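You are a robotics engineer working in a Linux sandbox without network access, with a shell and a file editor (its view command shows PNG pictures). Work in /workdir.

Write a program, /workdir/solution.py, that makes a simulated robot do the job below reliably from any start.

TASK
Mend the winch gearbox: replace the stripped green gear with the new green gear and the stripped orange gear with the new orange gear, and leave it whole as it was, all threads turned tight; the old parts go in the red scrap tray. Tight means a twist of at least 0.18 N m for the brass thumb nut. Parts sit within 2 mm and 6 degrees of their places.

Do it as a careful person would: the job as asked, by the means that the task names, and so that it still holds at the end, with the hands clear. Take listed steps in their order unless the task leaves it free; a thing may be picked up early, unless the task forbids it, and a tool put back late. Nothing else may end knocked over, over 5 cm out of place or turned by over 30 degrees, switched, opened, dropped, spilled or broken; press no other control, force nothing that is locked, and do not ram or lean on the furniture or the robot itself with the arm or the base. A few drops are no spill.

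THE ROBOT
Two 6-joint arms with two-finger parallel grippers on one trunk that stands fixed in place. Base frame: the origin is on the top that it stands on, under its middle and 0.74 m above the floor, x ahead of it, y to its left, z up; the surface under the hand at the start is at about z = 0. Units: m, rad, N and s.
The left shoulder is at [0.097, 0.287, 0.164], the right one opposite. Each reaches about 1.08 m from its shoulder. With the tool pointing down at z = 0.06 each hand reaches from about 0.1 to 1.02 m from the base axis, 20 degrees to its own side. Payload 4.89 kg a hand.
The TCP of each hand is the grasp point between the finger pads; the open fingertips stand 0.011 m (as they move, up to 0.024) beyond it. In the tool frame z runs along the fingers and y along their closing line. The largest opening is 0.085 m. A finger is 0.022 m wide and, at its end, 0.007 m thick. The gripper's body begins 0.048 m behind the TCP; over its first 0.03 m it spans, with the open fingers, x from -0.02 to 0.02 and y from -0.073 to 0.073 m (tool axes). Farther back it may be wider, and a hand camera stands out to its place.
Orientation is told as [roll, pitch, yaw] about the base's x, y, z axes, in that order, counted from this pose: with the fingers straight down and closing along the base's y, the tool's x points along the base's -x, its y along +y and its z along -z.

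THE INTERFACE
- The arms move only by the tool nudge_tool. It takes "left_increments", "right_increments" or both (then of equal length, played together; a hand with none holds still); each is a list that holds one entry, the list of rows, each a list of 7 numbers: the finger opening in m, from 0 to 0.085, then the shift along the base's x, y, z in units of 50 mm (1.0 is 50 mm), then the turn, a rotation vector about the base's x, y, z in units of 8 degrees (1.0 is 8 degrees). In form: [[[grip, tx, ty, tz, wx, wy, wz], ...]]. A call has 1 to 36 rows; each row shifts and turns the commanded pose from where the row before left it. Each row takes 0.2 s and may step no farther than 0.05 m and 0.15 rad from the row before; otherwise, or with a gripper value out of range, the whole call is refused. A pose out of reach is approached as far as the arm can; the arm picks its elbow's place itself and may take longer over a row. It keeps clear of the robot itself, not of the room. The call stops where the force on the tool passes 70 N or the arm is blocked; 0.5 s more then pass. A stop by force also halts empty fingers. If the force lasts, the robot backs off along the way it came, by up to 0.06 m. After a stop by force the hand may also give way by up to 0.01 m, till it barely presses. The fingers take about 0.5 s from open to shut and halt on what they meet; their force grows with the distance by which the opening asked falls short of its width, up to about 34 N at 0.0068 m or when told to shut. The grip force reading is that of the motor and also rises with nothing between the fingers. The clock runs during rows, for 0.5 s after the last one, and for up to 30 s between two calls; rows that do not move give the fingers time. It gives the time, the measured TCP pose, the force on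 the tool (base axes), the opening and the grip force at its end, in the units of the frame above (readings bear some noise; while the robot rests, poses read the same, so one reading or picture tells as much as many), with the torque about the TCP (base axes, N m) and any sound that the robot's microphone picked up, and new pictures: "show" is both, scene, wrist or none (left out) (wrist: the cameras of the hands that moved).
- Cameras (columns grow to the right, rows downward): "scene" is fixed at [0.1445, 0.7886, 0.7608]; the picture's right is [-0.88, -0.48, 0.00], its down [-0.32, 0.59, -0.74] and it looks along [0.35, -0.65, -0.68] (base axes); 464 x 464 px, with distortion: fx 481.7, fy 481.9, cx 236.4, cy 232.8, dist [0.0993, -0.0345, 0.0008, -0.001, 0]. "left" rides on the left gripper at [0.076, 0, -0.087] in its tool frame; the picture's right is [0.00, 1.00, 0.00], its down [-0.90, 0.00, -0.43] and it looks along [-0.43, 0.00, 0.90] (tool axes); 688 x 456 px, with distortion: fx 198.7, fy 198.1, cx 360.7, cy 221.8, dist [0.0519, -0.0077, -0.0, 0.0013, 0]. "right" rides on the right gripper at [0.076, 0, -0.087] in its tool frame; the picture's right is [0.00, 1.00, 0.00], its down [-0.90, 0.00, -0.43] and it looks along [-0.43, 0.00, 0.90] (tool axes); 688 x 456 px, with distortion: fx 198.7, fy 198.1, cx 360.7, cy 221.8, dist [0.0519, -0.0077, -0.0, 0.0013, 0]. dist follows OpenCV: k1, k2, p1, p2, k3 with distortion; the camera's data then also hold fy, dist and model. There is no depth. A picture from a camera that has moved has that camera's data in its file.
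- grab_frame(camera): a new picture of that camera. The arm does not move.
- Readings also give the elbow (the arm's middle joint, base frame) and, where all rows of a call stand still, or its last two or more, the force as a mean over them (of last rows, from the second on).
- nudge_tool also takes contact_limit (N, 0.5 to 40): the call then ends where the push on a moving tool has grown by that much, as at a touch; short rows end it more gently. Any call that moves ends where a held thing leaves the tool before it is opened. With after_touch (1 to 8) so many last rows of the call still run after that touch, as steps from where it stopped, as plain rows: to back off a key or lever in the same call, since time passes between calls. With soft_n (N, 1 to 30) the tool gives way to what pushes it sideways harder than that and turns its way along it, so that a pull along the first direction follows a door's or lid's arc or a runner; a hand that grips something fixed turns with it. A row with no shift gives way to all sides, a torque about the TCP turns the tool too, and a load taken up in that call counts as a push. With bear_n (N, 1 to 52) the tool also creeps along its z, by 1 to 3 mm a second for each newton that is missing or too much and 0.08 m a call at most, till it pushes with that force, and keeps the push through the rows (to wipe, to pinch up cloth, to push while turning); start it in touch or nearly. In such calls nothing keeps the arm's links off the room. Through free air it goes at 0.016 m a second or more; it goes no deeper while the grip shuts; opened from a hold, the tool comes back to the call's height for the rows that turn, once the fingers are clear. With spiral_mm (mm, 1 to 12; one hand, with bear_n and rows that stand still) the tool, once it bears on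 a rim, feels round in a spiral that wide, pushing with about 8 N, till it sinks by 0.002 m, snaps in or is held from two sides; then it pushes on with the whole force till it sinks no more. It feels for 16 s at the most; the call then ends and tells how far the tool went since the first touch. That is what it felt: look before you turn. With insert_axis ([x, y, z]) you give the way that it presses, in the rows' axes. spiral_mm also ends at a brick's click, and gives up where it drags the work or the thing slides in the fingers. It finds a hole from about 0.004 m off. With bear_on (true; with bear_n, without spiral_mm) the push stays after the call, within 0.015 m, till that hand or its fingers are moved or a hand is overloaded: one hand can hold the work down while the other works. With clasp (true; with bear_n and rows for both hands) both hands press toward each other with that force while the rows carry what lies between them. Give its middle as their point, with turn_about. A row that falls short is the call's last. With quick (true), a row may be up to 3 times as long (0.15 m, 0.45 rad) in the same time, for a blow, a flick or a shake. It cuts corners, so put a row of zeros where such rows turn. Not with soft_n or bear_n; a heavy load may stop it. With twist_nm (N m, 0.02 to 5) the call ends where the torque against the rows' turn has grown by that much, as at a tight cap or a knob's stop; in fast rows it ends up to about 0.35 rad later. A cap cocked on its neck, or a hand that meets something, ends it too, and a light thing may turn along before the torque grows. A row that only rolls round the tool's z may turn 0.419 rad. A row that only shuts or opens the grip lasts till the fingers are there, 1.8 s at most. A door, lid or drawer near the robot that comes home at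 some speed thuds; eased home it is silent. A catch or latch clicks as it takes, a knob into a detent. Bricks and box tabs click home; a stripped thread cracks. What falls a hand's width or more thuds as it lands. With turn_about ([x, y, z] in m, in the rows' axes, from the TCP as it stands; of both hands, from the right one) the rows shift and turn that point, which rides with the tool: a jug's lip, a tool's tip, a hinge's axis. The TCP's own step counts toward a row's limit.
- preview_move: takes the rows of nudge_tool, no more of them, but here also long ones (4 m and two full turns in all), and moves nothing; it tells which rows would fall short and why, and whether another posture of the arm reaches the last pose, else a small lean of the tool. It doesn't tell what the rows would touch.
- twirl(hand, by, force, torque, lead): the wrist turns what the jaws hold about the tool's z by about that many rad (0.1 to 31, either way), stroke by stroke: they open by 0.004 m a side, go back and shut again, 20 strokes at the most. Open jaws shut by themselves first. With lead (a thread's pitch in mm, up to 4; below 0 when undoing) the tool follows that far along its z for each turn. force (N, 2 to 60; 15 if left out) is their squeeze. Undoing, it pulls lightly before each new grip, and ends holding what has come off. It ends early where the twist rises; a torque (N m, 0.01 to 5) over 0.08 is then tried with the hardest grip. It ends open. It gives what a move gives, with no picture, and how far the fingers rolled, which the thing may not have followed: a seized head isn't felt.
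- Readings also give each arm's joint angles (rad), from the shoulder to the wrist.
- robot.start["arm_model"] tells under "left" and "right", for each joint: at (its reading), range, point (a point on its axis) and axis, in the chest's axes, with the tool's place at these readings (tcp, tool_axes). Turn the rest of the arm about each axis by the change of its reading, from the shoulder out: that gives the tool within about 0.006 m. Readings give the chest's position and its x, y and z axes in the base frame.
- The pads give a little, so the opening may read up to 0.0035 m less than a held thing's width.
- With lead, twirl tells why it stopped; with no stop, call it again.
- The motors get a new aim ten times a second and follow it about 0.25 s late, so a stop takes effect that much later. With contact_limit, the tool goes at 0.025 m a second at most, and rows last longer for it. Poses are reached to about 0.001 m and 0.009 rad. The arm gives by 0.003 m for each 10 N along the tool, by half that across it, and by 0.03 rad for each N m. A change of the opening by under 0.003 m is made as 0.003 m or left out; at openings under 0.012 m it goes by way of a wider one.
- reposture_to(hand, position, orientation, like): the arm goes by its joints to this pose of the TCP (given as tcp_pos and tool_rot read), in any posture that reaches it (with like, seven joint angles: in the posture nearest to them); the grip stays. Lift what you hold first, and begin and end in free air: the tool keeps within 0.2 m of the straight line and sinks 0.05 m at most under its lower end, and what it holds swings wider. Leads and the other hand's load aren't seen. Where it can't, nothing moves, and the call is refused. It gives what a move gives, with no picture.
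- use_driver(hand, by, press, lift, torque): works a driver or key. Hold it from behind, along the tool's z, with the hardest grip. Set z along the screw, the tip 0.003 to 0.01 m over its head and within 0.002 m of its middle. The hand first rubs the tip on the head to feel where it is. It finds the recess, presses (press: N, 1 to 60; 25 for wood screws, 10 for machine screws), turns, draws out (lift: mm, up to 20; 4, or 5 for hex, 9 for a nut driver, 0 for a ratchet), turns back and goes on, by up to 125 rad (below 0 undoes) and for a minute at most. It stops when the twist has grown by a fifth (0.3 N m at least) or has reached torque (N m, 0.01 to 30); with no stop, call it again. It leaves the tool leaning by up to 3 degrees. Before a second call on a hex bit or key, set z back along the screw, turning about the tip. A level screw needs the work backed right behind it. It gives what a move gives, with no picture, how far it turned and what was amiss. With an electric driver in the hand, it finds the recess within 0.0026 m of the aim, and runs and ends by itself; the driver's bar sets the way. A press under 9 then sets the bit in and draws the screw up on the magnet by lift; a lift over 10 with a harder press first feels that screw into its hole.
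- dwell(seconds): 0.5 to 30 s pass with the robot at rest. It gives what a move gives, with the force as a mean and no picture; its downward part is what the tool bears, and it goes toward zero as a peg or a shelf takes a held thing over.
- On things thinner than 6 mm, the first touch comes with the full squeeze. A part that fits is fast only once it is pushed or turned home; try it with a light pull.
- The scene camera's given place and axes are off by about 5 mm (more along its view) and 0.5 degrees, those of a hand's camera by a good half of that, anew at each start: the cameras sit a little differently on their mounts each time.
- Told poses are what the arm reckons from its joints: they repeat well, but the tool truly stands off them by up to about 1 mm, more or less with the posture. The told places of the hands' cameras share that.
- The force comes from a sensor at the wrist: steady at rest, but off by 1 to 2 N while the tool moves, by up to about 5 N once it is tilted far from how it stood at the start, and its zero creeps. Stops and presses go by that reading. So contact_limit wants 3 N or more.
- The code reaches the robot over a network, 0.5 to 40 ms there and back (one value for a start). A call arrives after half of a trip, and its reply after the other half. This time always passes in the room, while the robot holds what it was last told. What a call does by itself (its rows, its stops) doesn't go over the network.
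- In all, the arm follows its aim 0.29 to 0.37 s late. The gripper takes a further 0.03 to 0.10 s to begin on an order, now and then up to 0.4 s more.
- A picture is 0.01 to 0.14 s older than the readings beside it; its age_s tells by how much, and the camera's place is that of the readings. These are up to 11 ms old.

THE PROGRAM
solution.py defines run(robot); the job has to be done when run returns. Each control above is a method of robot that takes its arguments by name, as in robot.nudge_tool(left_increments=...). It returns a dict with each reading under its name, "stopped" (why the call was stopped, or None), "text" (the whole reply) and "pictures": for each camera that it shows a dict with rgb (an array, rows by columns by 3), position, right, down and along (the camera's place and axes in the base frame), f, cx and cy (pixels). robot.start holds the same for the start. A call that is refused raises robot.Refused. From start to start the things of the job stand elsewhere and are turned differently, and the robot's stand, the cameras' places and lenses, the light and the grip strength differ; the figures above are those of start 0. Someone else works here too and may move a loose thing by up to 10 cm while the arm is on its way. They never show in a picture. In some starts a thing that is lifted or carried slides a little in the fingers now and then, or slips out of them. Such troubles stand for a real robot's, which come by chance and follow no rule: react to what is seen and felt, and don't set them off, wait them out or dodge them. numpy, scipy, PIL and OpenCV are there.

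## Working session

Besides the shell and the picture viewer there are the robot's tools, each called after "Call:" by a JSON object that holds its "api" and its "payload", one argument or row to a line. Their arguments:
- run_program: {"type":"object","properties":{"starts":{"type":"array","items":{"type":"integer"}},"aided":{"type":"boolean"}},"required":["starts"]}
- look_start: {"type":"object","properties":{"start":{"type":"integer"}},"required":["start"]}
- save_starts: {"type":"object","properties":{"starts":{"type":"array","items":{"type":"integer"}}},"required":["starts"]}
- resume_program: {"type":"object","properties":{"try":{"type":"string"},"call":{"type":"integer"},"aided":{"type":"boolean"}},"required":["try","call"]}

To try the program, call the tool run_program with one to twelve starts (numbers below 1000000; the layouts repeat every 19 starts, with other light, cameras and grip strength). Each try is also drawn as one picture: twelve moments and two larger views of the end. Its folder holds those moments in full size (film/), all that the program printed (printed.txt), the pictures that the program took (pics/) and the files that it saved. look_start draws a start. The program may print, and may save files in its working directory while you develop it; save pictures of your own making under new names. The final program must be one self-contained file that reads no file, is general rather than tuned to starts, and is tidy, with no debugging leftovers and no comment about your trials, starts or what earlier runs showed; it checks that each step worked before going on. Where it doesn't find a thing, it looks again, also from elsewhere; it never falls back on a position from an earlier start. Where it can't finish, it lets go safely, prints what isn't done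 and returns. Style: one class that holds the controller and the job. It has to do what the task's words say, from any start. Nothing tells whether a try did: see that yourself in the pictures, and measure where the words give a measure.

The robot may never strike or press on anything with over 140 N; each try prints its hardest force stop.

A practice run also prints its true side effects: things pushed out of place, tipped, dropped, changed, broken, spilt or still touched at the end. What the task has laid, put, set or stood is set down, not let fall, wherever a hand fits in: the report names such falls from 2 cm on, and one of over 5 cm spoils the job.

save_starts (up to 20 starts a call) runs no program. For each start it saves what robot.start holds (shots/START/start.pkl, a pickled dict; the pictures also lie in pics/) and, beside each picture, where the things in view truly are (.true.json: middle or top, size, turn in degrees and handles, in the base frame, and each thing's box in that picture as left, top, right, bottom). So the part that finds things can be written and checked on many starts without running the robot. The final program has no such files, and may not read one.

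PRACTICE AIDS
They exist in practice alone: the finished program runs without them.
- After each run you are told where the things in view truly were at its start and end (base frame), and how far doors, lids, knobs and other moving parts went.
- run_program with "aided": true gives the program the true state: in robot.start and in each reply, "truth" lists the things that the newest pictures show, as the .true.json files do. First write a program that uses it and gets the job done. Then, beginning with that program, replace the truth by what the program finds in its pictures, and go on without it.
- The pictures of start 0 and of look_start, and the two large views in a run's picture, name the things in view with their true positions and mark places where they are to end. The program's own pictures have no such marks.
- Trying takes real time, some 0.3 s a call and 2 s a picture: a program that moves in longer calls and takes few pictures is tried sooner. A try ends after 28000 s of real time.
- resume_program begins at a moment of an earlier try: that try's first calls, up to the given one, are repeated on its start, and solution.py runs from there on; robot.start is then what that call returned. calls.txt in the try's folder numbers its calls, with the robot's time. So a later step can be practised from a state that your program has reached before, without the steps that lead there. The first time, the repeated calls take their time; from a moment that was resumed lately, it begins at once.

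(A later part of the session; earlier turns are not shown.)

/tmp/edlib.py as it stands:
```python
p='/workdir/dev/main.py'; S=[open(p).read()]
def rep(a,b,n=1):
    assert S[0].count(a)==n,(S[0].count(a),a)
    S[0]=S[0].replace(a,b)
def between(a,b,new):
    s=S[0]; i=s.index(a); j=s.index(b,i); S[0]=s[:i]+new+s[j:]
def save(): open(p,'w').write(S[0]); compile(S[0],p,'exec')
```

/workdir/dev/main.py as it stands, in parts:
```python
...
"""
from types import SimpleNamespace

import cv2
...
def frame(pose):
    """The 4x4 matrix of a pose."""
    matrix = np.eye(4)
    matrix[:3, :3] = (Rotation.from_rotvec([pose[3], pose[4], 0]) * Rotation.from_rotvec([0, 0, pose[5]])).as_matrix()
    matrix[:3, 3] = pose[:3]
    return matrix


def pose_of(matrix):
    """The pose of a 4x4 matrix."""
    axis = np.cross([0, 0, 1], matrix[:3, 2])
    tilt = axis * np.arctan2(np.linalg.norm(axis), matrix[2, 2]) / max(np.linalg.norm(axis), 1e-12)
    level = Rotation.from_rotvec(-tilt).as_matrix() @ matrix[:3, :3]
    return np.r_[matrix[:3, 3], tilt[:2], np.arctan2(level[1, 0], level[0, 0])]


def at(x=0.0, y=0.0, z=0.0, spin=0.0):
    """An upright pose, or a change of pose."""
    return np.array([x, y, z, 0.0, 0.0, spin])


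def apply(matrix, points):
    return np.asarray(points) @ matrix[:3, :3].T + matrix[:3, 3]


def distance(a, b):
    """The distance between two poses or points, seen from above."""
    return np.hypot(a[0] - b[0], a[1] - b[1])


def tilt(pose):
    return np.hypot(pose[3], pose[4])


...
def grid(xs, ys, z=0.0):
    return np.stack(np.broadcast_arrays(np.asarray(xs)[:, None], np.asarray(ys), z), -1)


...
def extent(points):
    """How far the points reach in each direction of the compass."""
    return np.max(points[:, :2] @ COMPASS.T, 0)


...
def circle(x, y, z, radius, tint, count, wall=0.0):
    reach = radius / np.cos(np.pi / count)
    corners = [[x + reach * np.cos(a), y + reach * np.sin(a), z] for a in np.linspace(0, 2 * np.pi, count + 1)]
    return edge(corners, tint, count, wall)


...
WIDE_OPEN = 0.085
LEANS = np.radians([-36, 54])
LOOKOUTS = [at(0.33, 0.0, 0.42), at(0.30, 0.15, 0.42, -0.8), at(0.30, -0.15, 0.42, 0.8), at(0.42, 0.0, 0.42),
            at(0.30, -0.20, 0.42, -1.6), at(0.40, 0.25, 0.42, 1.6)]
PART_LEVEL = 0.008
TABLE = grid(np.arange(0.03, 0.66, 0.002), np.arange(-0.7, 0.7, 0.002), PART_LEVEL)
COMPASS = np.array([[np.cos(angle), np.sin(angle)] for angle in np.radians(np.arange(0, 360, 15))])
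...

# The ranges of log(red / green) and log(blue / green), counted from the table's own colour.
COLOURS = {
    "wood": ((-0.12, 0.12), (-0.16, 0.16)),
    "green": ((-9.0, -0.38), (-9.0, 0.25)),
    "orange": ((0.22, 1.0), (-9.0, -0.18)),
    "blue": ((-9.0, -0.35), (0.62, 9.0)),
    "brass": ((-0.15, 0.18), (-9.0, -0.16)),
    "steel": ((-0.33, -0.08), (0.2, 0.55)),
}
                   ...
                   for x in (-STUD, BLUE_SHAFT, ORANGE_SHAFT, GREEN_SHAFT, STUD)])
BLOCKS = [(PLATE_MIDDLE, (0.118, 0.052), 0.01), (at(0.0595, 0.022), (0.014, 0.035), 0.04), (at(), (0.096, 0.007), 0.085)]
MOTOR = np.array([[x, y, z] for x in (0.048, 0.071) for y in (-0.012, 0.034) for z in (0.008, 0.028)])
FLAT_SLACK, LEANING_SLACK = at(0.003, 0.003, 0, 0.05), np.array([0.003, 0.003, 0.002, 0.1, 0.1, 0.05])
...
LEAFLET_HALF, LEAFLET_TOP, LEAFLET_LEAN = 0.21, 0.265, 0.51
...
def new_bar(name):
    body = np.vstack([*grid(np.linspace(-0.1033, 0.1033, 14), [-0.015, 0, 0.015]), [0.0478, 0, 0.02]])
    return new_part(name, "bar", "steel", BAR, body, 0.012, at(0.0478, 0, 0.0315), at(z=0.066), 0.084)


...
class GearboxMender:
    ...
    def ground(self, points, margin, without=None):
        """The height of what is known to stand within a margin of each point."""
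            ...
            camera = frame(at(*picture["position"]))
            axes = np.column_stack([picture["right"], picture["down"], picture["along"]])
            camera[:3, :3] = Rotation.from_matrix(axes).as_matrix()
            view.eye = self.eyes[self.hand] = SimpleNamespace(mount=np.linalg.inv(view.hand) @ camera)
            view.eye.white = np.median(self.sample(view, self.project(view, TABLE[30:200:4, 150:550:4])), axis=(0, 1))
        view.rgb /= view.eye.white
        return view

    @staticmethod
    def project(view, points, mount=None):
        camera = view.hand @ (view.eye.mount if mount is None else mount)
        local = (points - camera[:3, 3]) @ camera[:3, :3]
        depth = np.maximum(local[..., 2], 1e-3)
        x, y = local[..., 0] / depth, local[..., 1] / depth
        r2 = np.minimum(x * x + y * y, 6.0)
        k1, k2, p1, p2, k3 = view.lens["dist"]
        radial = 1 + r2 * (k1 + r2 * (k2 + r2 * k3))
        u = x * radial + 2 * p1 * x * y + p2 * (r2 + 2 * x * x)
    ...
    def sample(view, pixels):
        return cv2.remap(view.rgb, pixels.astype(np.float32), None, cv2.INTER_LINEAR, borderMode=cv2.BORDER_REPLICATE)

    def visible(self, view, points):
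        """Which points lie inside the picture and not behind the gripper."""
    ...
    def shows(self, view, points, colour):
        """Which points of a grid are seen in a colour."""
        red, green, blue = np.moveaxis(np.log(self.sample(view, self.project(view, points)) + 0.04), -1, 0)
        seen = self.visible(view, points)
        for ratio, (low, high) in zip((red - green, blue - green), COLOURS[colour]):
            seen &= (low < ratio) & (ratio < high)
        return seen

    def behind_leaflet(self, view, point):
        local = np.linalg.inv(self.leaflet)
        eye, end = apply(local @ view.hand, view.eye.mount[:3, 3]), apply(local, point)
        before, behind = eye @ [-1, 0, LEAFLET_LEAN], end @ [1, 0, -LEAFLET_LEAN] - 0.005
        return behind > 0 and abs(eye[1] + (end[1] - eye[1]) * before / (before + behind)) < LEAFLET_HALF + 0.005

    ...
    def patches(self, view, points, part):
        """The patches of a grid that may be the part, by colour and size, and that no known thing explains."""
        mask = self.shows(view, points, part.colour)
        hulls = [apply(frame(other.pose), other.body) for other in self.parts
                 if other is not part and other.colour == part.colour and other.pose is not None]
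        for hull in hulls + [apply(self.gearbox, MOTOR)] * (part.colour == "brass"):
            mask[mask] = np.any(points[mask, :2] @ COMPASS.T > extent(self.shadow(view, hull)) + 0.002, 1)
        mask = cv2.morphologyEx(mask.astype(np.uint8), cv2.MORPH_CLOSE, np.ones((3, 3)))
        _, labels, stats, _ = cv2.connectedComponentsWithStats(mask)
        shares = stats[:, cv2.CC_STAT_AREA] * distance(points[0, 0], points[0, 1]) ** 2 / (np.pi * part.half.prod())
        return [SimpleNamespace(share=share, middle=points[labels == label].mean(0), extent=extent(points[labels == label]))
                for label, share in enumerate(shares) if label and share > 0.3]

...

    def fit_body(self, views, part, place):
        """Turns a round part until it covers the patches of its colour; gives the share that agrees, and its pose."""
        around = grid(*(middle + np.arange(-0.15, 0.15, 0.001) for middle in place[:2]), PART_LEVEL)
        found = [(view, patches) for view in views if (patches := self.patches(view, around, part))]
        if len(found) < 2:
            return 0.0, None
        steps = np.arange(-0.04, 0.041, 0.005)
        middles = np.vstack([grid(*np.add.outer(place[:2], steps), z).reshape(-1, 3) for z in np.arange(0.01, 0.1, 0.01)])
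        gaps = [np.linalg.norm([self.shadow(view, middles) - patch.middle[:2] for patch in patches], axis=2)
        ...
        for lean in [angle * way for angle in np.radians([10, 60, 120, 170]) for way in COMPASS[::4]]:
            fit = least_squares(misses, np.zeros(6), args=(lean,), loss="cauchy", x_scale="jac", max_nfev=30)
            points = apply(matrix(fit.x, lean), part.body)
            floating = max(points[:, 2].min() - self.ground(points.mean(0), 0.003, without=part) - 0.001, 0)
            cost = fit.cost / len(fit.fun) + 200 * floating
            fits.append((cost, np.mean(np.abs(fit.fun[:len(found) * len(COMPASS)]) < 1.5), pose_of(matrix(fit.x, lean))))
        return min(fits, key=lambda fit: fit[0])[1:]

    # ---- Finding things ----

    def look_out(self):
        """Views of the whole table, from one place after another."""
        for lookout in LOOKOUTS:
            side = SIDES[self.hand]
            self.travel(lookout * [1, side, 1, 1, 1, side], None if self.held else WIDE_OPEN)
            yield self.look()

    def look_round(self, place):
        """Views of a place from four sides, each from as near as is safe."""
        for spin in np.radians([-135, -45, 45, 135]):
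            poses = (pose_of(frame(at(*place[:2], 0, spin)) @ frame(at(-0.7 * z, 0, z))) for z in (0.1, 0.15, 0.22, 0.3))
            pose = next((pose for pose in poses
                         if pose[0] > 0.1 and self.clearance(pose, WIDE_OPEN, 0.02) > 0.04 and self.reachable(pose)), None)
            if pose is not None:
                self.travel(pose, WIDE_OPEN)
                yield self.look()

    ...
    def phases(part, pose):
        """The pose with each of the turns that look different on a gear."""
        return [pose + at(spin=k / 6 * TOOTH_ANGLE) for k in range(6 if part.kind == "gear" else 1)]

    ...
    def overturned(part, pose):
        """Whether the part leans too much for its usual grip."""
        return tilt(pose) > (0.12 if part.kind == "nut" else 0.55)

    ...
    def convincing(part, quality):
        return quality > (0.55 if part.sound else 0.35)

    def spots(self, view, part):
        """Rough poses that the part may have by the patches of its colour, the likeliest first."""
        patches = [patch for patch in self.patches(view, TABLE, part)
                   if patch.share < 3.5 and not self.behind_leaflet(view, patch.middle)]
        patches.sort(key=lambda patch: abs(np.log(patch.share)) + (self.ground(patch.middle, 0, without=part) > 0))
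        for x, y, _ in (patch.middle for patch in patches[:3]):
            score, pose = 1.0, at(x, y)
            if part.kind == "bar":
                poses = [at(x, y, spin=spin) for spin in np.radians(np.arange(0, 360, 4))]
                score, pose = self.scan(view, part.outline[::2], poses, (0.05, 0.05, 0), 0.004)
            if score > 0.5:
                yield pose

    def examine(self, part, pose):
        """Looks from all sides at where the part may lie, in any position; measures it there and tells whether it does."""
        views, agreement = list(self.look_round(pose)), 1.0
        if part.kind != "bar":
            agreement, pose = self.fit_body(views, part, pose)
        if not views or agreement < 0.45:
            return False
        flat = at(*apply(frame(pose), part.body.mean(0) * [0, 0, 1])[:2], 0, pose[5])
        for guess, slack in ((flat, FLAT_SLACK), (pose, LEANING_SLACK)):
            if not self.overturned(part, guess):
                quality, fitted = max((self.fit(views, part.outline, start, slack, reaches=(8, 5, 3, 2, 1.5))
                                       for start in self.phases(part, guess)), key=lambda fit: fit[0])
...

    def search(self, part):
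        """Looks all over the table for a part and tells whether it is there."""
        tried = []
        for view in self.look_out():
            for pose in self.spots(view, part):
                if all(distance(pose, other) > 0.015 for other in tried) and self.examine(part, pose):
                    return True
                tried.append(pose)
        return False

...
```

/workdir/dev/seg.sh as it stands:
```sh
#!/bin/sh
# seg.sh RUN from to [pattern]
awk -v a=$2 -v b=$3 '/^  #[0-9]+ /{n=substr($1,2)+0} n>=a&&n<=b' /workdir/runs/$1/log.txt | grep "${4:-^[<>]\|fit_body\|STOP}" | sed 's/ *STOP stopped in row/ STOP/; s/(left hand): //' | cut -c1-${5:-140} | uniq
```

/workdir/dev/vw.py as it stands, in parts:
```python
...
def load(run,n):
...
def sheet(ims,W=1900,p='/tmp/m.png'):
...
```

Call:
{"api": "run_program", "payload": {
  "starts": [133,134,135,136,137,138,139,140],
  "aided": true
}}

```text
start 133: the program ran to its end; ended at 771 s after 477 calls; force stops 1, the hardest at 101 N; side effects: none; picture: runs/023_start133/film.png
truly, at the start (base frame, m): bearing bar middle [0.33, 0.084, 0.076], turned -90.0 degrees; green gear middle [0.217, 0.138, 0.017], turned -49.0 degrees; orange gear middle [0.426, 0.102, 0.013], turned 177.0 degrees; blue gear middle [0.33, 0.035, 0.057], turned -90.0 degrees; brass thumb nut middle [0.33, 0.174, 0.078], turned -90.0 degrees; brass thumb nut middle [0.33, -0.005, 0.078], turned -90.0 degrees; stripped green gear middle [0.332, 0.108, 0.048], turned -90.0 degrees; stripped orange gear middle [0.332, 0.072, 0.053], turned -90.0 degrees; red scrap tray inside top [0.31, -0.2, 0.004], turned -90.0 degrees; gearbox leaflet middle [0.611, 0.098, 0.133], turned -94.0 degrees; red scrap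 tray middle [0.31, -0.2, 0.015], turned -90.0 degrees
truly, at the end (base frame, m): bearing bar middle [0.278, 0.047, 0.029], turned -81.0 degrees; green gear middle [0.217, 0.138, 0.017], turned -49.0 degrees; orange gear middle [0.426, 0.102, 0.013], turned 177.0 degrees; blue gear middle [0.33, 0.035, 0.057], turned -90.0 degrees; brass thumb nut middle [0.329, 0.239, 0.008], turned 102.0 degrees; brass thumb nut middle [0.4, -0.071, 0.008], turned 104.0 degrees; stripped green gear middle [0.332, 0.108, 0.048], turned -90.0 degrees; stripped orange gear middle [0.332, 0.072, 0.053], turned -90.0 degrees; red scrap tray inside top [0.31, -0.2, 0.004], turned -90.0 degrees; red scrap tray middle [0.31, -0.2, 0.015], turned -90.0 degrees

start 134: the program ran to its end; ended at 597 s after 346 calls; force stops 0; side effects: none; picture: runs/023_start134/film.png
truly, at the start (base frame, m): bearing bar middle [0.33, 0.034, 0.076], turned -90.0 degrees; green gear middle [0.46, 0.278, 0.017], turned -10.0 degrees; orange gear middle [0.298, 0.226, 0.013], turned -39.0 degrees; blue gear middle [0.33, -0.015, 0.057], turned -90.0 degrees; brass thumb nut middle [0.33, 0.124, 0.078], turned -90.0 degrees; brass thumb nut middle [0.33, -0.055, 0.078], turned -90.0 degrees; stripped green gear middle [0.332, 0.058, 0.048], turned -90.0 degrees; stripped orange gear middle [0.332, 0.022, 0.053], turned -90.0 degrees; red scrap tray inside top [0.31, -0.25, 0.004], turned -90.0 degrees; gearbox leaflet middle [0.575, -0.082, 0.133], turned -105.0 degrees; red scrap tray middle [0.31, -0.25, 0.015], turned -90.0 degrees
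truly, at the end (base frame, m): bearing bar middle [0.391, 0.035, 0.006], turned -91.0 degrees; green gear middle [0.46, 0.278, 0.017], turned -10.0 degrees; orange gear middle [0.298, 0.226, 0.013], turned -39.0 degrees; blue gear middle [0.33, -0.014, 0.057], turned -91.0 degrees; brass thumb nut middle [0.37, 0.199, 0.008], turned 103.0 degrees; brass thumb nut middle [0.4, -0.12, 0.008], turned 109.0 degrees; stripped green gear middle [0.332, 0.058, 0.048], turned -90.0 degrees; stripped orange gear middle [0.332, 0.022, 0.053], turned -90.0 degrees; red scrap tray inside top [0.31, -0.25, 0.004], turned -90.0 degrees; red scrap tray middle [0.31, -0.25, 0.015], turned -90.0 degrees; gearbox leaflet middle [0.575, -0.082, 0.133], turned -105.0 degrees

start 135: the program ran to its end; ended at 764 s after 497 calls; force stops 0; side effects: none; picture: runs/023_start135/film.png
truly, at the start (base frame, m): bearing bar middle [0.28, -0.065, 0.076], turned -90.0 degrees; green gear middle [0.114, 0.109, 0.017], turned -139.0 degrees; orange gear middle [0.309, 0.168, 0.013], turned -45.0 degrees; blue gear middle [0.28, -0.114, 0.057], turned -90.0 degrees; brass thumb nut middle [0.28, 0.024, 0.078], turned -90.0 degrees; brass thumb nut middle [0.28, -0.155, 0.078], turned -90.0 degrees; stripped green gear middle [0.282, -0.042, 0.048], turned -90.0 degrees; stripped orange gear middle [0.282, -0.078, 0.053], turned -90.0 degrees; red scrap tray inside top [0.26, -0.35, 0.004], turned -90.0 degrees; gearbox leaflet middle [0.542, -0.154, 0.133], turned -99.0 degrees; red scrap tray middle [0.26, -0.35, 0.015], turned -90.0 degrees
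truly, at the end (base frame, m): bearing bar middle [0.28, -0.066, 0.076], turned -90.0 degrees; green gear middle [0.114, 0.109, 0.017], turned -139.0 degrees; orange gear middle [0.309, 0.168, 0.013], turned -45.0 degrees; blue gear middle [0.28, -0.114, 0.057], turned -91.0 degrees; brass thumb nut middle [0.28, 0.089, 0.008], turned 98.0 degrees; stripped green gear middle [0.282, -0.042, 0.048], turned -90.0 degrees; stripped orange gear middle [0.282, -0.078, 0.053], turned -90.0 degrees; red scrap tray inside top [0.26, -0.35, 0.004], turned -90.0 degrees; gearbox leaflet middle [0.542, -0.154, 0.133], turned -99.0 degrees; red scrap tray middle [0.26, -0.35, 0.015], turned -90.0 degrees

start 136: the program ran to its end; ended at 494 s after 265 calls; force stops 0; side effects: none; picture: runs/023_start136/film.png
truly, at the start (base frame, m): bearing bar middle [0.28, -0.065, 0.076], turned -90.0 degrees; orange gear middle [0.145, 0.278, 0.013], turned 69.0 degrees; blue gear middle [0.28, -0.114, 0.057], turned -90.0 degrees; brass thumb nut middle [0.28, 0.024, 0.078], turned -90.0 degrees; brass thumb nut middle [0.28, -0.155, 0.078], turned -90.0 degrees; stripped green gear middle [0.282, -0.042, 0.048], turned -90.0 degrees; stripped orange gear middle [0.282, -0.078, 0.053], turned -90.0 degrees; red scrap tray inside top [0.26, -0.35, 0.004], turned -90.0 degrees; gearbox leaflet middle [0.456, -0.085, 0.133], turned -91.0 degrees
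truly, at the end (base frame, m): bearing bar middle [0.353, -0.044, 0.018], turned -91.0 degrees; green gear middle [0.125, 0.026, 0.017], turned 101.0 degrees; orange gear middle [0.145, 0.278, 0.013], turned 69.0 degrees; blue gear middle [0.28, -0.114, 0.057], turned -89.0 degrees; brass thumb nut middle [0.28, 0.09, 0.008], turned 104.0 degrees; brass thumb nut middle [0.17, -0.15, 0.008], turned 113.0 degrees; stripped green gear middle [0.282, -0.042, 0.048], turned -90.0 degrees; stripped orange gear middle [0.282, -0.078, 0.053], turned -90.0 degrees; red scrap tray inside top [0.26, -0.35, 0.004], turned -90.0 degrees; gearbox leaflet middle [0.456, -0.085, 0.133], turned -91.0 degrees; red scrap tray middle [0.26, -0.35, 0.015], turned -90.0 degrees

start 137: the program ran to its end; ended at 1355 s after 822 calls; force stops 0; side effects: none; picture: runs/023_start137/film.png
truly, at the start (base frame, m): bearing bar middle [0.28, 0.035, 0.076], turned -90.0 degrees; green gear middle [0.116, 0.068, 0.017], turned -127.0 degrees; orange gear middle [0.369, 0.349, 0.013], turned -59.0 degrees; blue gear middle [0.28, -0.014, 0.057], turned -90.0 degrees; brass thumb nut middle [0.28, 0.124, 0.078], turned -90.0 degrees; brass thumb nut middle [0.28, -0.055, 0.078], turned -90.0 degrees; stripped green gear middle [0.282, 0.058, 0.048], turned -90.0 degrees; stripped orange gear middle [0.282, 0.022, 0.053], turned -90.0 degrees; red scrap tray inside top [0.26, -0.25, 0.004], turned -90.0 degrees; gearbox leaflet middle [0.479, 0.025, 0.133], turned -78.0 degrees; red scrap tray middle [0.26, -0.25, 0.015], turned -90.0 degrees
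truly, at the end (base frame, m): bearing bar middle [0.206, 0.01, 0.009], turned -74.0 degrees; green gear middle [0.093, 0.058, 0.017], turned -124.0 degrees; orange gear middle [0.369, 0.349, 0.013], turned -59.0 degrees; blue gear middle [0.28, -0.014, 0.057], turned -91.0 degrees; brass thumb nut middle [0.28, 0.19, 0.008], turned 102.0 degrees; stripped green gear middle [0.282, 0.058, 0.048], turned -90.0 degrees; stripped orange gear middle [0.282, 0.022, 0.053], turned -90.0 degrees; gearbox leaflet middle [0.479, 0.025, 0.133], turned -78.0 degrees

start 138: the program ran to its end; ended at 706 s after 431 calls; force stops 0; side effects: none; picture: runs/023_start138/film.png
truly, at the start (base frame, m): bearing bar middle [0.33, -0.016, 0.076], turned -90.0 degrees; green gear middle [0.443, 0.024, 0.017], turned 53.0 degrees; orange gear middle [0.374, 0.192, 0.013], turned 92.0 degrees; blue gear middle [0.33, -0.065, 0.057], turned -90.0 degrees; brass thumb nut middle [0.33, 0.074, 0.078], turned -90.0 degrees; brass thumb nut middle [0.33, -0.105, 0.078], turned -90.0 degrees; stripped green gear middle [0.332, 0.008, 0.048], turned -90.0 degrees; stripped orange gear middle [0.332, -0.028, 0.053], turned -90.0 degrees; red scrap tray inside top [0.31, -0.3, 0.004], turned -90.0 degrees; gearbox leaflet middle [0.603, 0.027, 0.133], turned -87.0 degrees; red scrap tray middle [0.31, -0.3, 0.015], turned -90.0 degrees
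truly, at the end (base frame, m): bearing bar middle [0.265, 0.02, 0.032], turned -149.0 degrees; green gear middle [0.443, 0.024, 0.017], turned 53.0 degrees; orange gear middle [0.374, 0.192, 0.013], turned 92.0 degrees; blue gear middle [0.33, -0.065, 0.057], turned -106.0 degrees; brass thumb nut middle [0.31, 0.139, 0.008], turned 103.0 degrees; brass thumb nut middle [0.401, -0.171, 0.008], turned 106.0 degrees; stripped green gear middle [0.333, 0.008, 0.048], turned -91.0 degrees; stripped orange gear middle [0.332, -0.028, 0.053], turned -91.0 degrees; red scrap tray inside top [0.31, -0.3, 0.004], turned -90.0 degrees; red scrap tray middle [0.31, -0.3, 0.015], turned -90.0 degrees; gearbox leaflet middle [0.603, 0.027, 0.133], turned -87.0 degrees

start 139: the program ran to its end; ended at 750 s after 467 calls; force stops 0; side effects: none; picture: runs/023_start139/film.png
truly, at the start (base frame, m): bearing bar middle [0.33, 0.034, 0.076], turned -90.0 degrees; green gear middle [0.223, 0.291, 0.017], turned -71.0 degrees; orange gear middle [0.367, 0.198, 0.013], turned 150.0 degrees; blue gear middle [0.33, -0.015, 0.057], turned -90.0 degrees; brass thumb nut middle [0.33, 0.124, 0.078], turned -90.0 degrees; brass thumb nut middle [0.33, -0.055, 0.078], turned -90.0 degrees; stripped green gear middle [0.332, 0.058, 0.048], turned -90.0 degrees; stripped orange gear middle [0.332, 0.022, 0.053], turned -90.0 degrees; gearbox leaflet middle [0.586, -0.004, 0.133], turned -86.0 degrees; red scrap tray middle [0.31, -0.25, 0.015], turned -90.0 degrees
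truly, at the end (base frame, m): bearing bar middle [0.388, 0.032, 0.01], turned -89.0 degrees; green gear middle [0.223, 0.291, 0.017], turned -71.0 degrees; orange gear middle [0.367, 0.198, 0.013], turned 150.0 degrees; blue gear middle [0.33, -0.015, 0.057], turned -90.0 degrees; brass thumb nut middle [0.29, 0.19, 0.008], turned 104.0 degrees; brass thumb nut middle [0.4, -0.121, 0.008], turned 106.0 degrees; stripped green gear middle [0.332, 0.058, 0.048], turned -90.0 degrees; stripped orange gear middle [0.332, 0.022, 0.053], turned -90.0 degrees; red scrap tray inside top [0.31, -0.25, 0.004], turned -90.0 degrees; gearbox leaflet middle [0.586, -0.004, 0.133], turned -86.0 degrees; red scrap tray middle [0.31, -0.25, 0.015], turned -90.0 degrees

start 140: the program ran to its end; ended at 816 s after 465 calls; force stops 0; side effects: none; picture: runs/023_start140/film.png
truly, at the start (base frame, m): bearing bar middle [0.28, 0.034, 0.076], turned -90.0 degrees; green gear middle [0.294, 0.224, 0.017], turned 175.0 degrees; orange gear middle [0.486, 0.289, 0.013], turned 23.0 degrees; blue gear middle [0.28, -0.015, 0.057], turned -90.0 degrees; brass thumb nut middle [0.28, 0.124, 0.078], turned -90.0 degrees; brass thumb nut middle [0.28, -0.055, 0.078], turned -90.0 degrees; stripped green gear middle [0.282, 0.058, 0.048], turned -90.0 degrees; stripped orange gear middle [0.282, 0.022, 0.053], turned -90.0 degrees; red scrap tray inside top [0.26, -0.25, 0.004], turned -90.0 degrees; gearbox leaflet middle [0.51, -0.038, 0.133], turned -86.0 degrees; red scrap tray middle [0.26, -0.25, 0.015], turned -90.0 degrees
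truly, at the end (base frame, m): bearing bar middle [0.222, 0.019, 0.028], turned -85.0 degrees; green gear middle [0.294, 0.224, 0.017], turned 175.0 degrees; orange gear middle [0.486, 0.289, 0.013], turned 23.0 degrees; blue gear middle [0.28, -0.015, 0.057], turned -89.0 degrees; brass thumb nut middle [0.174, 0.136, 0.01], turned 93.0 degrees; brass thumb nut middle [0.35, -0.12, 0.008], turned 106.0 degrees; stripped green gear middle [0.282, 0.058, 0.048], turned -90.0 degrees; stripped orange gear middle [0.282, 0.022, 0.053], turned -90.0 degrees; red scrap tray inside top [0.26, -0.25, 0.004], turned -90.0 degrees; gearbox leaflet middle [0.51, -0.038, 0.133], turned -86.0 degrees; red scrap tray middle [0.26, -0.25, 0.015], turned -90.0 degrees
```

```bash
cd /workdir; grep "RESULT\|Traceback" runs/023_*/log.txt | sed 's/runs.023_start//; s/.log.txt:RESULT//' | cut -c1-220
```

```text
133 ok lay_aside view 12 call 169 +33 ['[-1.  0.] y-90.0 t0 z[0.066, 0.086]']
133 ok fit_on view 18 call 202 +68 ['[-63.  80.] y-90.0 t21 z[0.0, 0.029]']
133 ok lay_aside view 32 call 270 +33 ['[-1.  0.] y-90.0 t0 z[0.066, 0.086]']
133 FAIL fit_on view 38 call 303 ['[-38.  52.] y-81.0 t6 z[0.008, 0.05]'] neither hand can get at the bearing bar
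134 ok lay_aside view 12 call 169 +33 ['[-1. -0.] y-90.0 t0 z[0.066, 0.086]']
134 ok fit_on view 18 call 202 +51 ['[  4. -90.] y-89.0 t0 z[0.0, 0.02]']
134 FAIL lay_aside view 28 call 253 ['[  0. -61.] y-91.0 t174 z[-0.015, 0.027]'] neither hand can get at the bearing bar
135 ok lay_aside view 12 call 169 +33 ['[-1.  0.] y-90.0 t0 z[0.066, 0.086]']
135 ok fit_on view 18 call 202 +51 ['[  -6. -110.] y-93.0 t0 z[0.0, 0.02]']
135 ok lay_aside view 28 call 253 +29 ['[-1.  0.] y-90.0 t0 z[0.066, 0.086]']
135 ok fit_on view 33 call 282 +51 ['[  5. -87.] y-90.0 t0 z[0.0, 0.02]']
135 ok lay_aside view 43 call 333 +29 ['[-1.  0.] y-90.0 t0 z[0.066, 0.086]']
135 ok fit_on view 48 call 362 +51 ['[  5. -99.] y-89.0 t0 z[0.0, 0.02]']
135 ok lay_aside view 58 call 413 +33 ['[0. 0.] y-90.0 t0 z[0.066, 0.086]']
135 ok fit_on view 64 call 446 +51 ['[  -5. -104.] y-96.0 t0 z[0.0, 0.02]']
136 FAIL lay_aside view 12 call 169 ['[ 22. -73.] y-91.0 t49 z[0.0, 0.036]'] neither hand can get at the bearing bar
137 ok lay_aside view 12 call 169 +29 ['[-0. -0.] y-90.0 t0 z[0.066, 0.086]']
137 FAIL fit_on view 17 call 198 ['[-34.  97.] y-59.0 t178 z[-0.005, 0.022]', '[-34.  97.] y-59.0 t178 z[-0.005, 0.022]', '[-34.  97.] y-59.0 t178 z[-0.005, 0.022]', '[-34.  97.] y-59.0 t178 z[-0.005, 0.022]', '[-31.  92
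138 ok lay_aside view 12 call 169 +29 ['[-1. -1.] y-90.0 t0 z[0.066, 0.086]']
138 FAIL fit_on view 17 call 198 ['[ 8. 57.] y-60.0 t0 z[0.01, 0.03]', '[35. 64.] y-149.0 t132 z[-0.01, 0.074]'] neither hand can get at the bearing bar
139 ok lay_aside view 12 call 169 +29 ['[1. 1.] y-90.0 t0 z[0.066, 0.086]']
139 ok fit_on view 17 call 198 +47 ['[   6. -100.] y-90.0 t0 z[0.0, 0.02]']
139 ok lay_aside view 26 call 245 +29 ['[-0. -0.] y-90.0 t0 z[0.066, 0.086]']
139 ok fit_on view 31 call 274 +49 ['[  -4. -100.] y-90.0 t0 z[0.0, 0.02]']
139 ok lay_aside view 40 call 323 +33 ['[-0. -0.] y-90.0 t0 z[0.066, 0.086]']
139 FAIL fit_on view 46 call 356 ['[ -2. -58.] y-89.0 t0 z[0.0, 0.02]'] neither hand can get at the bearing bar
140 ok lay_aside view 12 call 169 +29 ['[0. 0.] y-90.0 t0 z[0.066, 0.086]']
140 ok fit_on view 17 call 198 +60 ['[-15. 115.] y-109.0 t0 z[0.0, 0.02]']
140 ok lay_aside view 30 call 258 +29 ['[-1.  0.] y-90.0 t0 z[0.066, 0.086]']
140 FAIL fit_on view 35 call 287 ['[-16.  58.] y-85.0 t68 z[0.01, 0.045]'] neither hand can get at the bearing bar
```

```bash
cd /workdir; grep -n "T bearing" runs/023_start13[346789]/log.txt runs/023_start140/log.txt | wc -l; grep -B6 -A3 "passe\|70 N" runs/023_start133/log.txt | cut -c1-220 | head -30; python3 dev/vw.py 023_start133:41 023_start134:30 023_start136:14 023_start137:20 023_start139:49 023_start140:38 -z 1.5 -r 190,90,530,380
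```

```text
74
  #413 t=689.3 r n16  [560.1 -637.1 100.4 | -0.7 0.2 -44.7] F [0.8, 0.6, 0.5] Mz -0.04 op 0.0851 0.0  
  #414 t=690.0 r n1  [560.2 -637.1 100.4 | -0.7 0.2 -44.8] F [0.8, 0.7, -0.1] Mz -0.03 op 0.0851 0.0  
    VIEW 67
  #417 t=693.9 r n16  [551.8 -735.7 99.5 | -1.0 -0.4 43.4] F [-30.0, 7.9, 5.2] Mz -1.06 op 0.0829 0.0  
  #418 t=694.7 r n1  [551.9 -735.7 99.5 | -1.0 -0.4 43.4] F [-30.4, 7.6, 5.4] Mz -1.06 op 0.0832 0.1  
    VIEW 68
  #421 t=695.9 r n16  [551.0 -742.7 101.9 | -2.6 -1.5 46.9] F [-1.1, -1.2, 1.6] Mz -0.04 op 0.0826 2.2 STOP stopped in row 4 (right hand): the force on the tool passed its limit at 101 N (the readings are from after the 
<! examine InterruptedError('the hand did not get to where it was sent')
<! search InterruptedError('the hand did not get to where it was sent')
<! locate InterruptedError('the hand did not get to where it was sent')
```

View /tmp/m.png

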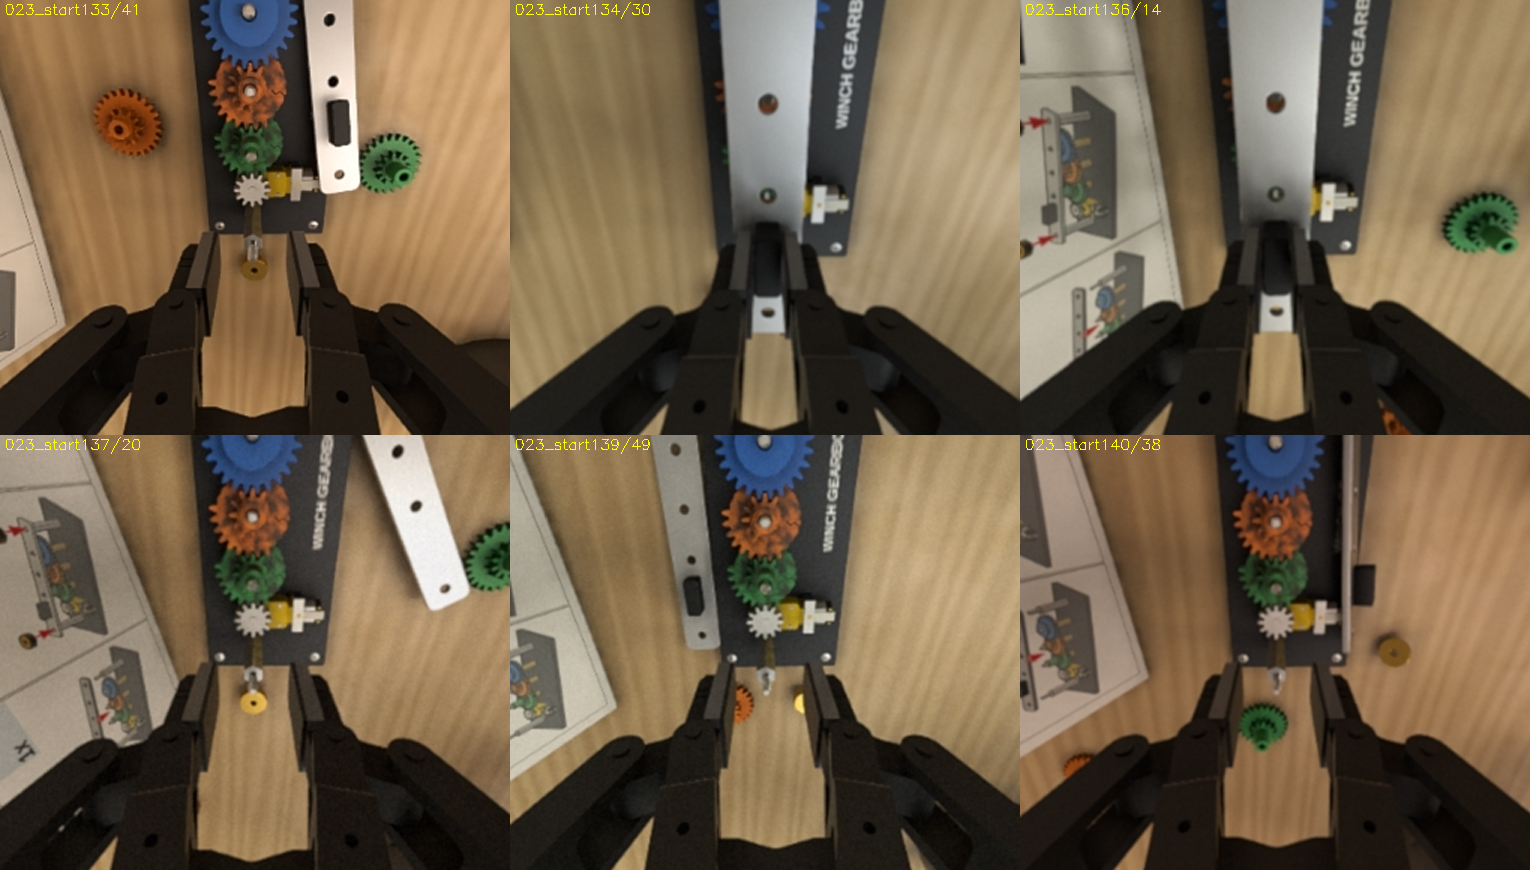

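```bash
cd /workdir; dev/seg.sh 023_start133 340 421 '^[<>]\|VIEW\|scan' 100 | tail -32; python3 dev/vw.py 023_start133:64,66,67 -z 0.8
```

```text
    VIEW 57
> transfer the bearing bar lay_aside (call 376)
> locate the bearing bar (call 376)
> measure_on_pin the bearing bar (call 377)
    VIEW 58
      scan n80 -0.03 [330.0 84.7 65.0 | 0.0 0.0 90.1] cpu 0.0
< measure_on_pin False None
> search the bearing bar (call 380)
    VIEW 59
      scan n80 0.34 [616.1 -689.9 0.0 | 0.0 0.0 180.0] cpu 0.5
      scan n80 0.30 [353.5 -647.7 0.0 | 0.0 0.0 88.0] cpu 0.5
      scan n80 0.24 [439.2 698.6 0.0 | 0.0 0.0 188.0] cpu 0.5
    VIEW 60
      scan n80 0.40 [622.4 -731.5 0.0 | 0.0 0.0 324.0] cpu 0.5
      scan n80 0.78 [281.0 52.1 0.0 | 0.0 0.0 96.0] cpu 0.5
> examine the bearing bar [281.0 52.1 0.0 | 0.0 0.0 96.0] (call 386)
    VIEW 61
    VIEW 62
    VIEW 63
    VIEW 64
< examine False None
    VIEW 65
      scan n80 0.20 [408.7 -328.4 0.0 | 0.0 0.0 116.0] cpu 0.5
      scan n80 0.51 [609.4 -687.1 0.0 | 0.0 0.0 180.0] cpu 0.5
> examine the bearing bar [609.4 -687.1 0.0 | 0.0 0.0 180.0] (call 406)
    VIEW 66
    VIEW 67
    VIEW 68
<! examine InterruptedError('the hand did not get to where it was sent')
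<! search InterruptedError('the hand did not get to where it was sent')
<! locate InterruptedError('the hand did not get to where it was sent')
> locate the bearing bar (call 421)
```

View /tmp/m.png

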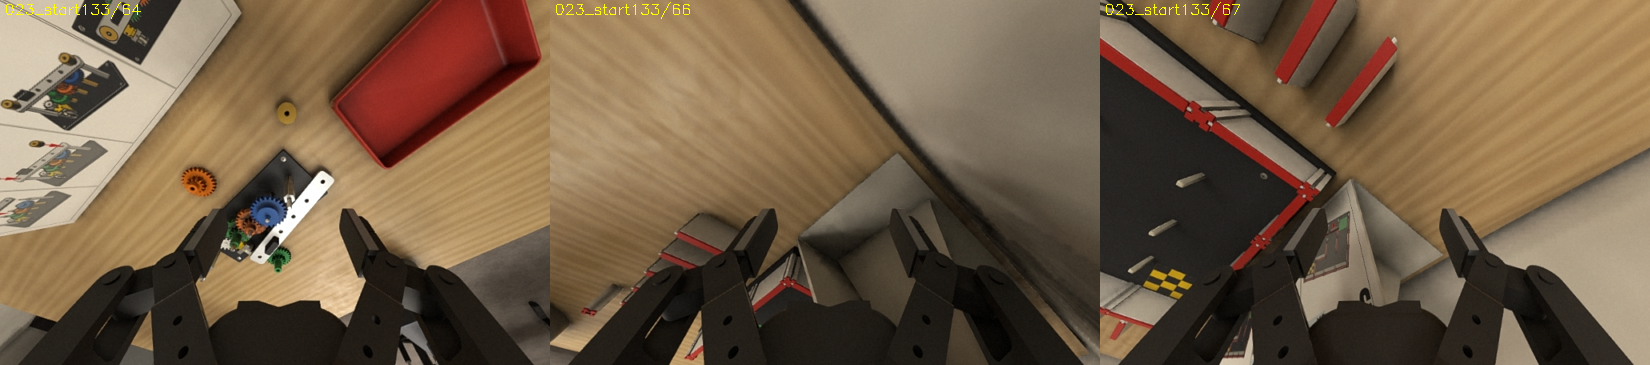

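```bash
cd /workdir; cat > /tmp/t1.py <<'E'
import sys; sys.path.insert(0,'/workdir/dev')
from vw import *
ims=[]
for st in range(133,145):
    m,v=load('022_start%d'%st,1); m2,_=load('022_start%d'%st,8); v.eye=m2.eyes['left']
    g=m2.gearbox[:3,3]
    G=grid(np.arange(0.8,-0.05,-0.004),g[1]+np.arange(0.9,-0.9,-0.004),0)
    im=np.clip(m.sample(v,m.project(v,G))*v.eye.white,0,255).astype('u1'); im[~m.visible(v,G)]//=3
    c=(225,int((0.8-g[0])/0.004))
    for r in (0.4,0.5,0.6): cv2.circle(im,c,int(r/0.004),(0,255,255),1)
    ims.append(im)
sheet(ims,1800)
E
python3 /tmp/t1.py
```

```text
(no output)
```

View /tmp/m.png

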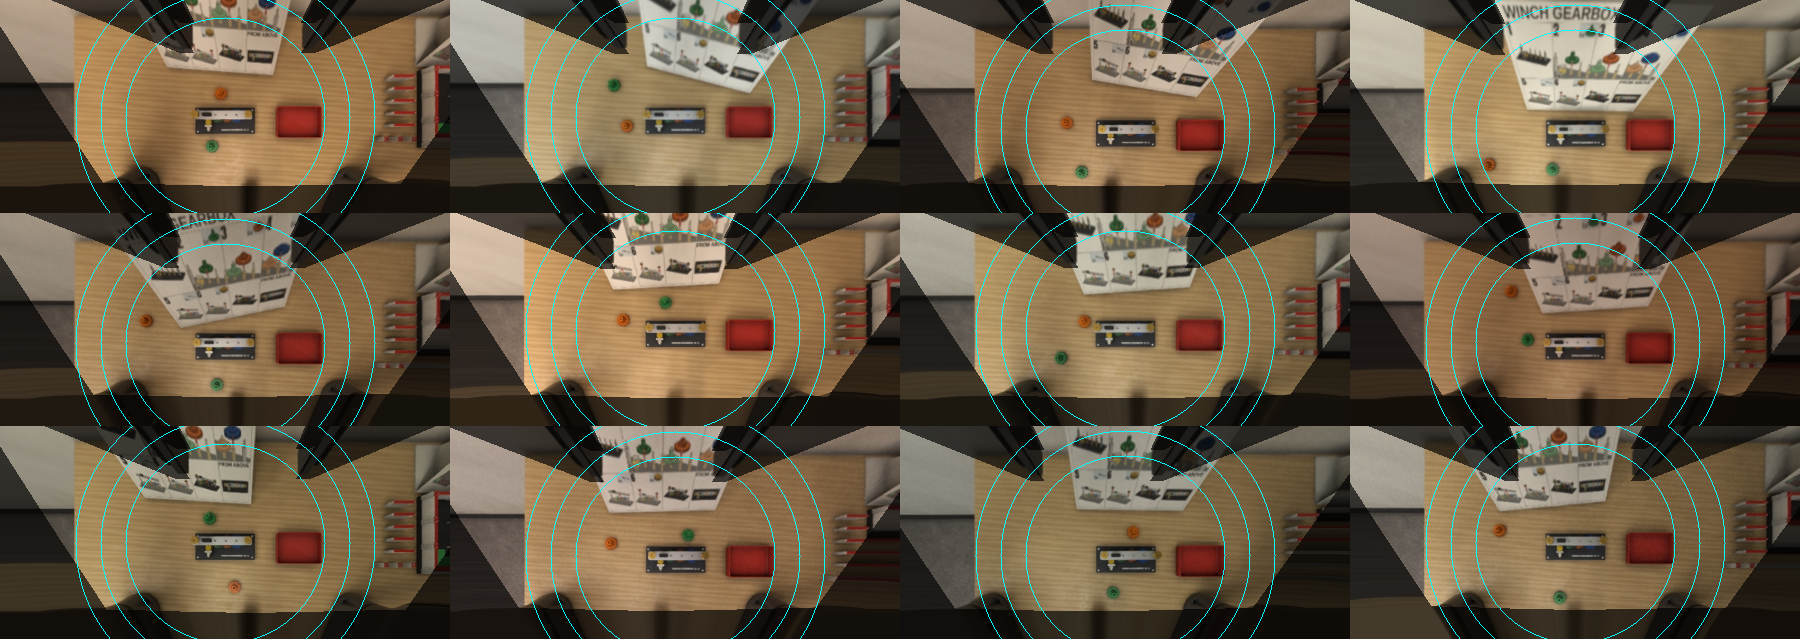

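```bash
cd /workdir; cat > /tmp/e2.py <<'E'
from edlib import *
rep('''LEANS = np.radians([-36, 54])
''','''LEANS, SIDE_LEAN = np.radians([-36, 54]), np.radians(45)
''')
rep('''PART_LEVEL = 0.008
''','''WORK_RADIUS = 0.55
PART_LEVEL = 0.008
''')
rep('''# The ranges of log(red / green) and log(blue / green), counted from the table's own colour.''',
    '''# The ranges of log(red / green), log(blue / green) and, where it matters, log(green), counted from the table's colour.''')
rep('''    "steel": ((-0.33, -0.08), (0.2, 0.55)),''','''    "steel": ((-0.33, -0.08), (0.2, 0.55), (-0.6, 9.0)),''')
rep('''BLOCKS = [''','''HANDLE_FOOT = grid([0.04, 0.048, 0.056], [0], 0.0045)
BLOCKS = [''')
rep('''    body = np.vstack([*grid(np.linspace(-0.1033, 0.1033, 14), [-0.015, 0, 0.015]), [0.0478, 0, 0.02]])
''','''    faces = [grid(np.linspace(-0.1033, 0.1033, 14), [-0.015, 0.015], z) for z in (0, 0.0045)]
    body = np.vstack([face.reshape(-1, 3) for face in (*faces, grid([0.0325, 0.0631], [-0.006, 0.006], 0.02))])
''')
rep('''zip((red - green, blue - green), COLOURS[colour])''','''zip((red - green, blue - green, green), COLOURS[colour])''')
between('''    def behind_leaflet(self''','''    @staticmethod
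    def shadow''','''    def behind_leaflet(self, view, points):
        local = np.linalg.inv(self.leaflet)
        eye, ends = apply(local @ view.hand, view.eye.mount[:3, 3]), apply(local, points)
        before, behind = eye @ [-1, 0, LEAFLET_LEAN], ends @ [1, 0, -LEAFLET_LEAN] + 0.002
        across = eye[1] + (ends[..., 1] - eye[1]) * abs(before) / (abs(before) + np.abs(behind))
        return (before * behind > 0) & (np.abs(across) < LEAFLET_HALF + 0.005)

''')
rep('''        mask = self.shows(view, points, part.colour)
''','''        mask = self.shows(view, points, part.colour) & ~self.behind_leaflet(view, points)
''')
between('''    def fit_body(self''','''    # ---- Finding things''','''    def sightings(self, views, part, place):
        """The point near a place on which the views' patches of the part agree best, and each view with its patch."""
        around = grid(*(middle + np.arange(-0.2, 0.2, 0.001) for middle in place[:2]), PART_LEVEL)
        found = [(view, patches) for view in views if (patches := self.patches(view, around, part))]
        steps = np.arange(-0.04, 0.041, 0.005)
        middles = np.vstack([grid(*np.add.outer(place[:2], steps), z).reshape(-1, 3) for z in np.arange(0.01, 0.1, 0.01)])
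        gaps = [np.linalg.norm([self.shadow(view, middles) - patch.middle[:2] for patch in patches], axis=2)
                for view, patches in found]
        best = np.argmin(sum(np.minimum(gap.min(0), 0.03) for gap in gaps))
        return middles[best], [(view, patches[gap[:, best].argmin()]) for (view, patches), gap in zip(found, gaps)]

    def handle_missing(self, view, matrix):
        """How much bare steel the view shows in the place of the bar's handle."""
        facing = apply(np.linalg.inv(matrix) @ view.hand, view.eye.mount[:3, 3])[2] > 0.03
        return facing * self.shows(view, apply(matrix, HANDLE_FOOT), "steel").mean()

    def fit_body(self, views, part, place):
        """Turns the part until it covers the patches of its colour; gives the share that agrees, and its pose."""
        middle, found = self.sightings(views, part, place)
        if len(found) < 2:
            return 0.0, None

        def matrix(values, start):
            return frame(at(*middle + values[:3])) @ start @ frame([0, 0, 0, *values[3:6]]) @ frame(at(z=-0.008))

        def misses(values, start):
            """In millimetres; the last value is the width of the patches' pale fringe."""
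            points = apply(matrix(values, start), part.body)
            sunk = np.full(8 * len(found), min(points[:, 2].min(), 0))
            sides = [extent(self.shadow(view, points)) - values[6] - patch.extent for view, patch in found]
            return 1000 * np.concatenate([*sides, sunk, values[6:]])

        longest = 15 * sum(patch.extent for _, patch in found).reshape(2, -1).sum(0).argmax()
        spins = np.radians([longest, longest + 180] if part.kind == "bar" else [0, 60, 120])
        fits = []
        for spin, roll in product(spins, np.radians([-170, -120, -60, -10, 10, 60, 120, 170])):
            start = frame(at(spin=spin)) @ frame([0, 0, 0, roll, 0, 0])
            fit = least_squares(misses, np.zeros(7), args=(start,), loss="cauchy", x_scale=[0.001] * 3 + [0.05] * 3 + [0.001], max_nfev=30)
            lying = matrix(fit.x, start)
            points = apply(lying, part.body)
            floating = max(points[:, 2].min() - self.ground(points.mean(0), 0.003, without=part) - 0.001, 0)
            cost = fit.cost / len(fit.fun) + 200 * floating
            if part.kind == "bar":
                cost += np.mean([self.handle_missing(view, lying) for view in views])
            fits.append((cost, np.mean(np.abs(fit.fun[:len(found) * len(COMPASS)]) < 1.5), pose_of(lying)))
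        return min(fits, key=lambda fit: fit[0])[1:]

''')
rep('''from types import SimpleNamespace
''','''from copy import copy
from itertools import product
from types import SimpleNamespace
''')
rep('''    def look_round(self, place):
        """Views of a place from four sides, each from as near as is safe."""
        for spin in np.radians([-135, -45, 45, 135]):
            poses = (pose_of(frame(at(*place[:2], 0, spin)) @ frame(at(-0.7 * z, 0, z))) for z in (0.1, 0.15, 0.22, 0.3))
''','''    def look_round(self, part, place):
        """Views of a place from four sides, each from as near as is safe and shows the whole part."""
        heights = [z for z in (0.1, 0.15, 0.22, 0.3) if z > part.half[0]]
        for spin in np.radians([-135, -45, 45, 135]):
            poses = (pose_of(frame(at(*place[:2], 0, spin)) @ frame(at(-0.7 * z, 0, z))) for z in heights)
''')
between('''    def spots(self''','''    def search(self''','''    def spots(self, view, part):
        """Places where the part may lie by the patches of its colour, the likeliest first."""
        patches = [patch for patch in self.patches(view, TABLE, part)
                   if patch.share < 3.5 and distance(patch.middle, self.gearbox[:3, 3]) < WORK_RADIUS]
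        patches.sort(key=lambda patch: abs(np.log(patch.share)) + (self.ground(patch.middle, 0, without=part) > 0))
        return (at(*patch.middle[:2]) for patch in patches[:3])

    def examine(self, part, place):
        """Looks from all sides at where the part may lie, in any position; measures it there and tells whether it does."""
        views = list(self.look_round(part, place))
        agreement, pose = self.fit_body(views, part, place)
        if agreement < 0.45:
            return False
        flat = at(*apply(frame(pose), part.body.mean(0) * [0, 0, 1])[:2], 0, pose[5])
        part.pose = flat if tilt(pose) < 0.1 and pose[2] < 0.002 else pose
        for guess, slack in ((flat, FLAT_SLACK), (pose, LEANING_SLACK)) * (not self.overturned(part, pose)):
            quality, fitted = max((self.fit(views, part.outline, start, slack, reaches=(8, 5, 3, 2, 1.5))
                                   for start in self.phases(part, guess)), key=lambda fit: fit[0])
            if self.convincing(part, quality):
                part.pose = fitted
                break
        return True

''')
save()
E
grep -n "overturned(part, guess)" -B3 -A3 dev/main.py | head -12; cat dev/t_body.py | head -30
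```

```text
659-            return False
660-        flat = at(*apply(frame(pose), part.body.mean(0) * [0, 0, 1])[:2], 0, pose[5])
661-        for guess, slack in ((flat, FLAT_SLACK), (pose, LEANING_SLACK)):
662:            if not self.overturned(part, guess):
663-                quality, fitted = max((self.fit(views, part.outline, start, slack, reaches=(8, 5, 3, 2, 1.5))
664-                                       for start in self.phases(part, guess)), key=lambda fit: fit[0])
665-                if self.convincing(part, quality):
"""examine offline. usage: t_body.py RUN..."""
import sys,glob,re; sys.path.insert(0,'/workdir/dev')
from t_hand import *
def cases(runs):
    for f in sorted(sum([glob.glob('/workdir/runs/%s*/log.txt'%a) for a in runs],[])):
        run=f.split('/')[-2]+'/'; cur=None; seen=set()
        for l in open(f):
            m=re.match(r'> examine (.*?) \[(\S+) (\S+) (\S+) \| (\S+) (\S+) (\S+)\]',l)
            if m: cur=(m[1],np.r_[[float(x)/1e3 for x in m.groups()[1:4]],np.radians([float(x) for x in m.groups()[4:]])],[])
            elif cur and 'VIEW' in l: cur[2].append(int(l.split()[1]))
            elif cur and l.startswith('<'):
                if 'examine' in l:
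                    key=(cur[0],*np.round(cur[1][:2]/0.01))
                    if key not in seen and cur[2]: seen.add(key); yield run,*cur
                    cur=None
def get(run,name,ns):
    m,v=load2(run,ns[0]); vs=[v]+[load2(run,n)[1] for n in ns[1:]]
    for w in vs: w.eye=v.eye
    return m,vs,[p for p in m.parts if p.name==name][0]
def truth(vs,p,place):
    c=[t for v in vs for t in (v.truth or []) if t['name']==tname(p)]
    if not c: return None
    t=min(c,key=lambda t:distance(t['centre'],place))
    return t if distance(t['centre'],place)<0.04 else None
def tile(m,v,p,place,pose=None,R=0.05,S=150):
    pts=np.r_[place[:2],0.008]+grid(np.linspace(-R,R,S),np.linspace(-R,R,S))
    im=np.clip(m.sample(v,m.project(v,pts))*v.eye.white,0,255).astype(np.uint8)
    mask=m.shows(v,pts,p.colour).astype(np.uint8)
    cv2.drawContours(im,cv2.findContours(mask,cv2.RETR_LIST,cv2.CHAIN_APPROX_NONE)[0],-1,(255,0,255),1)
    if pose is not None:
```

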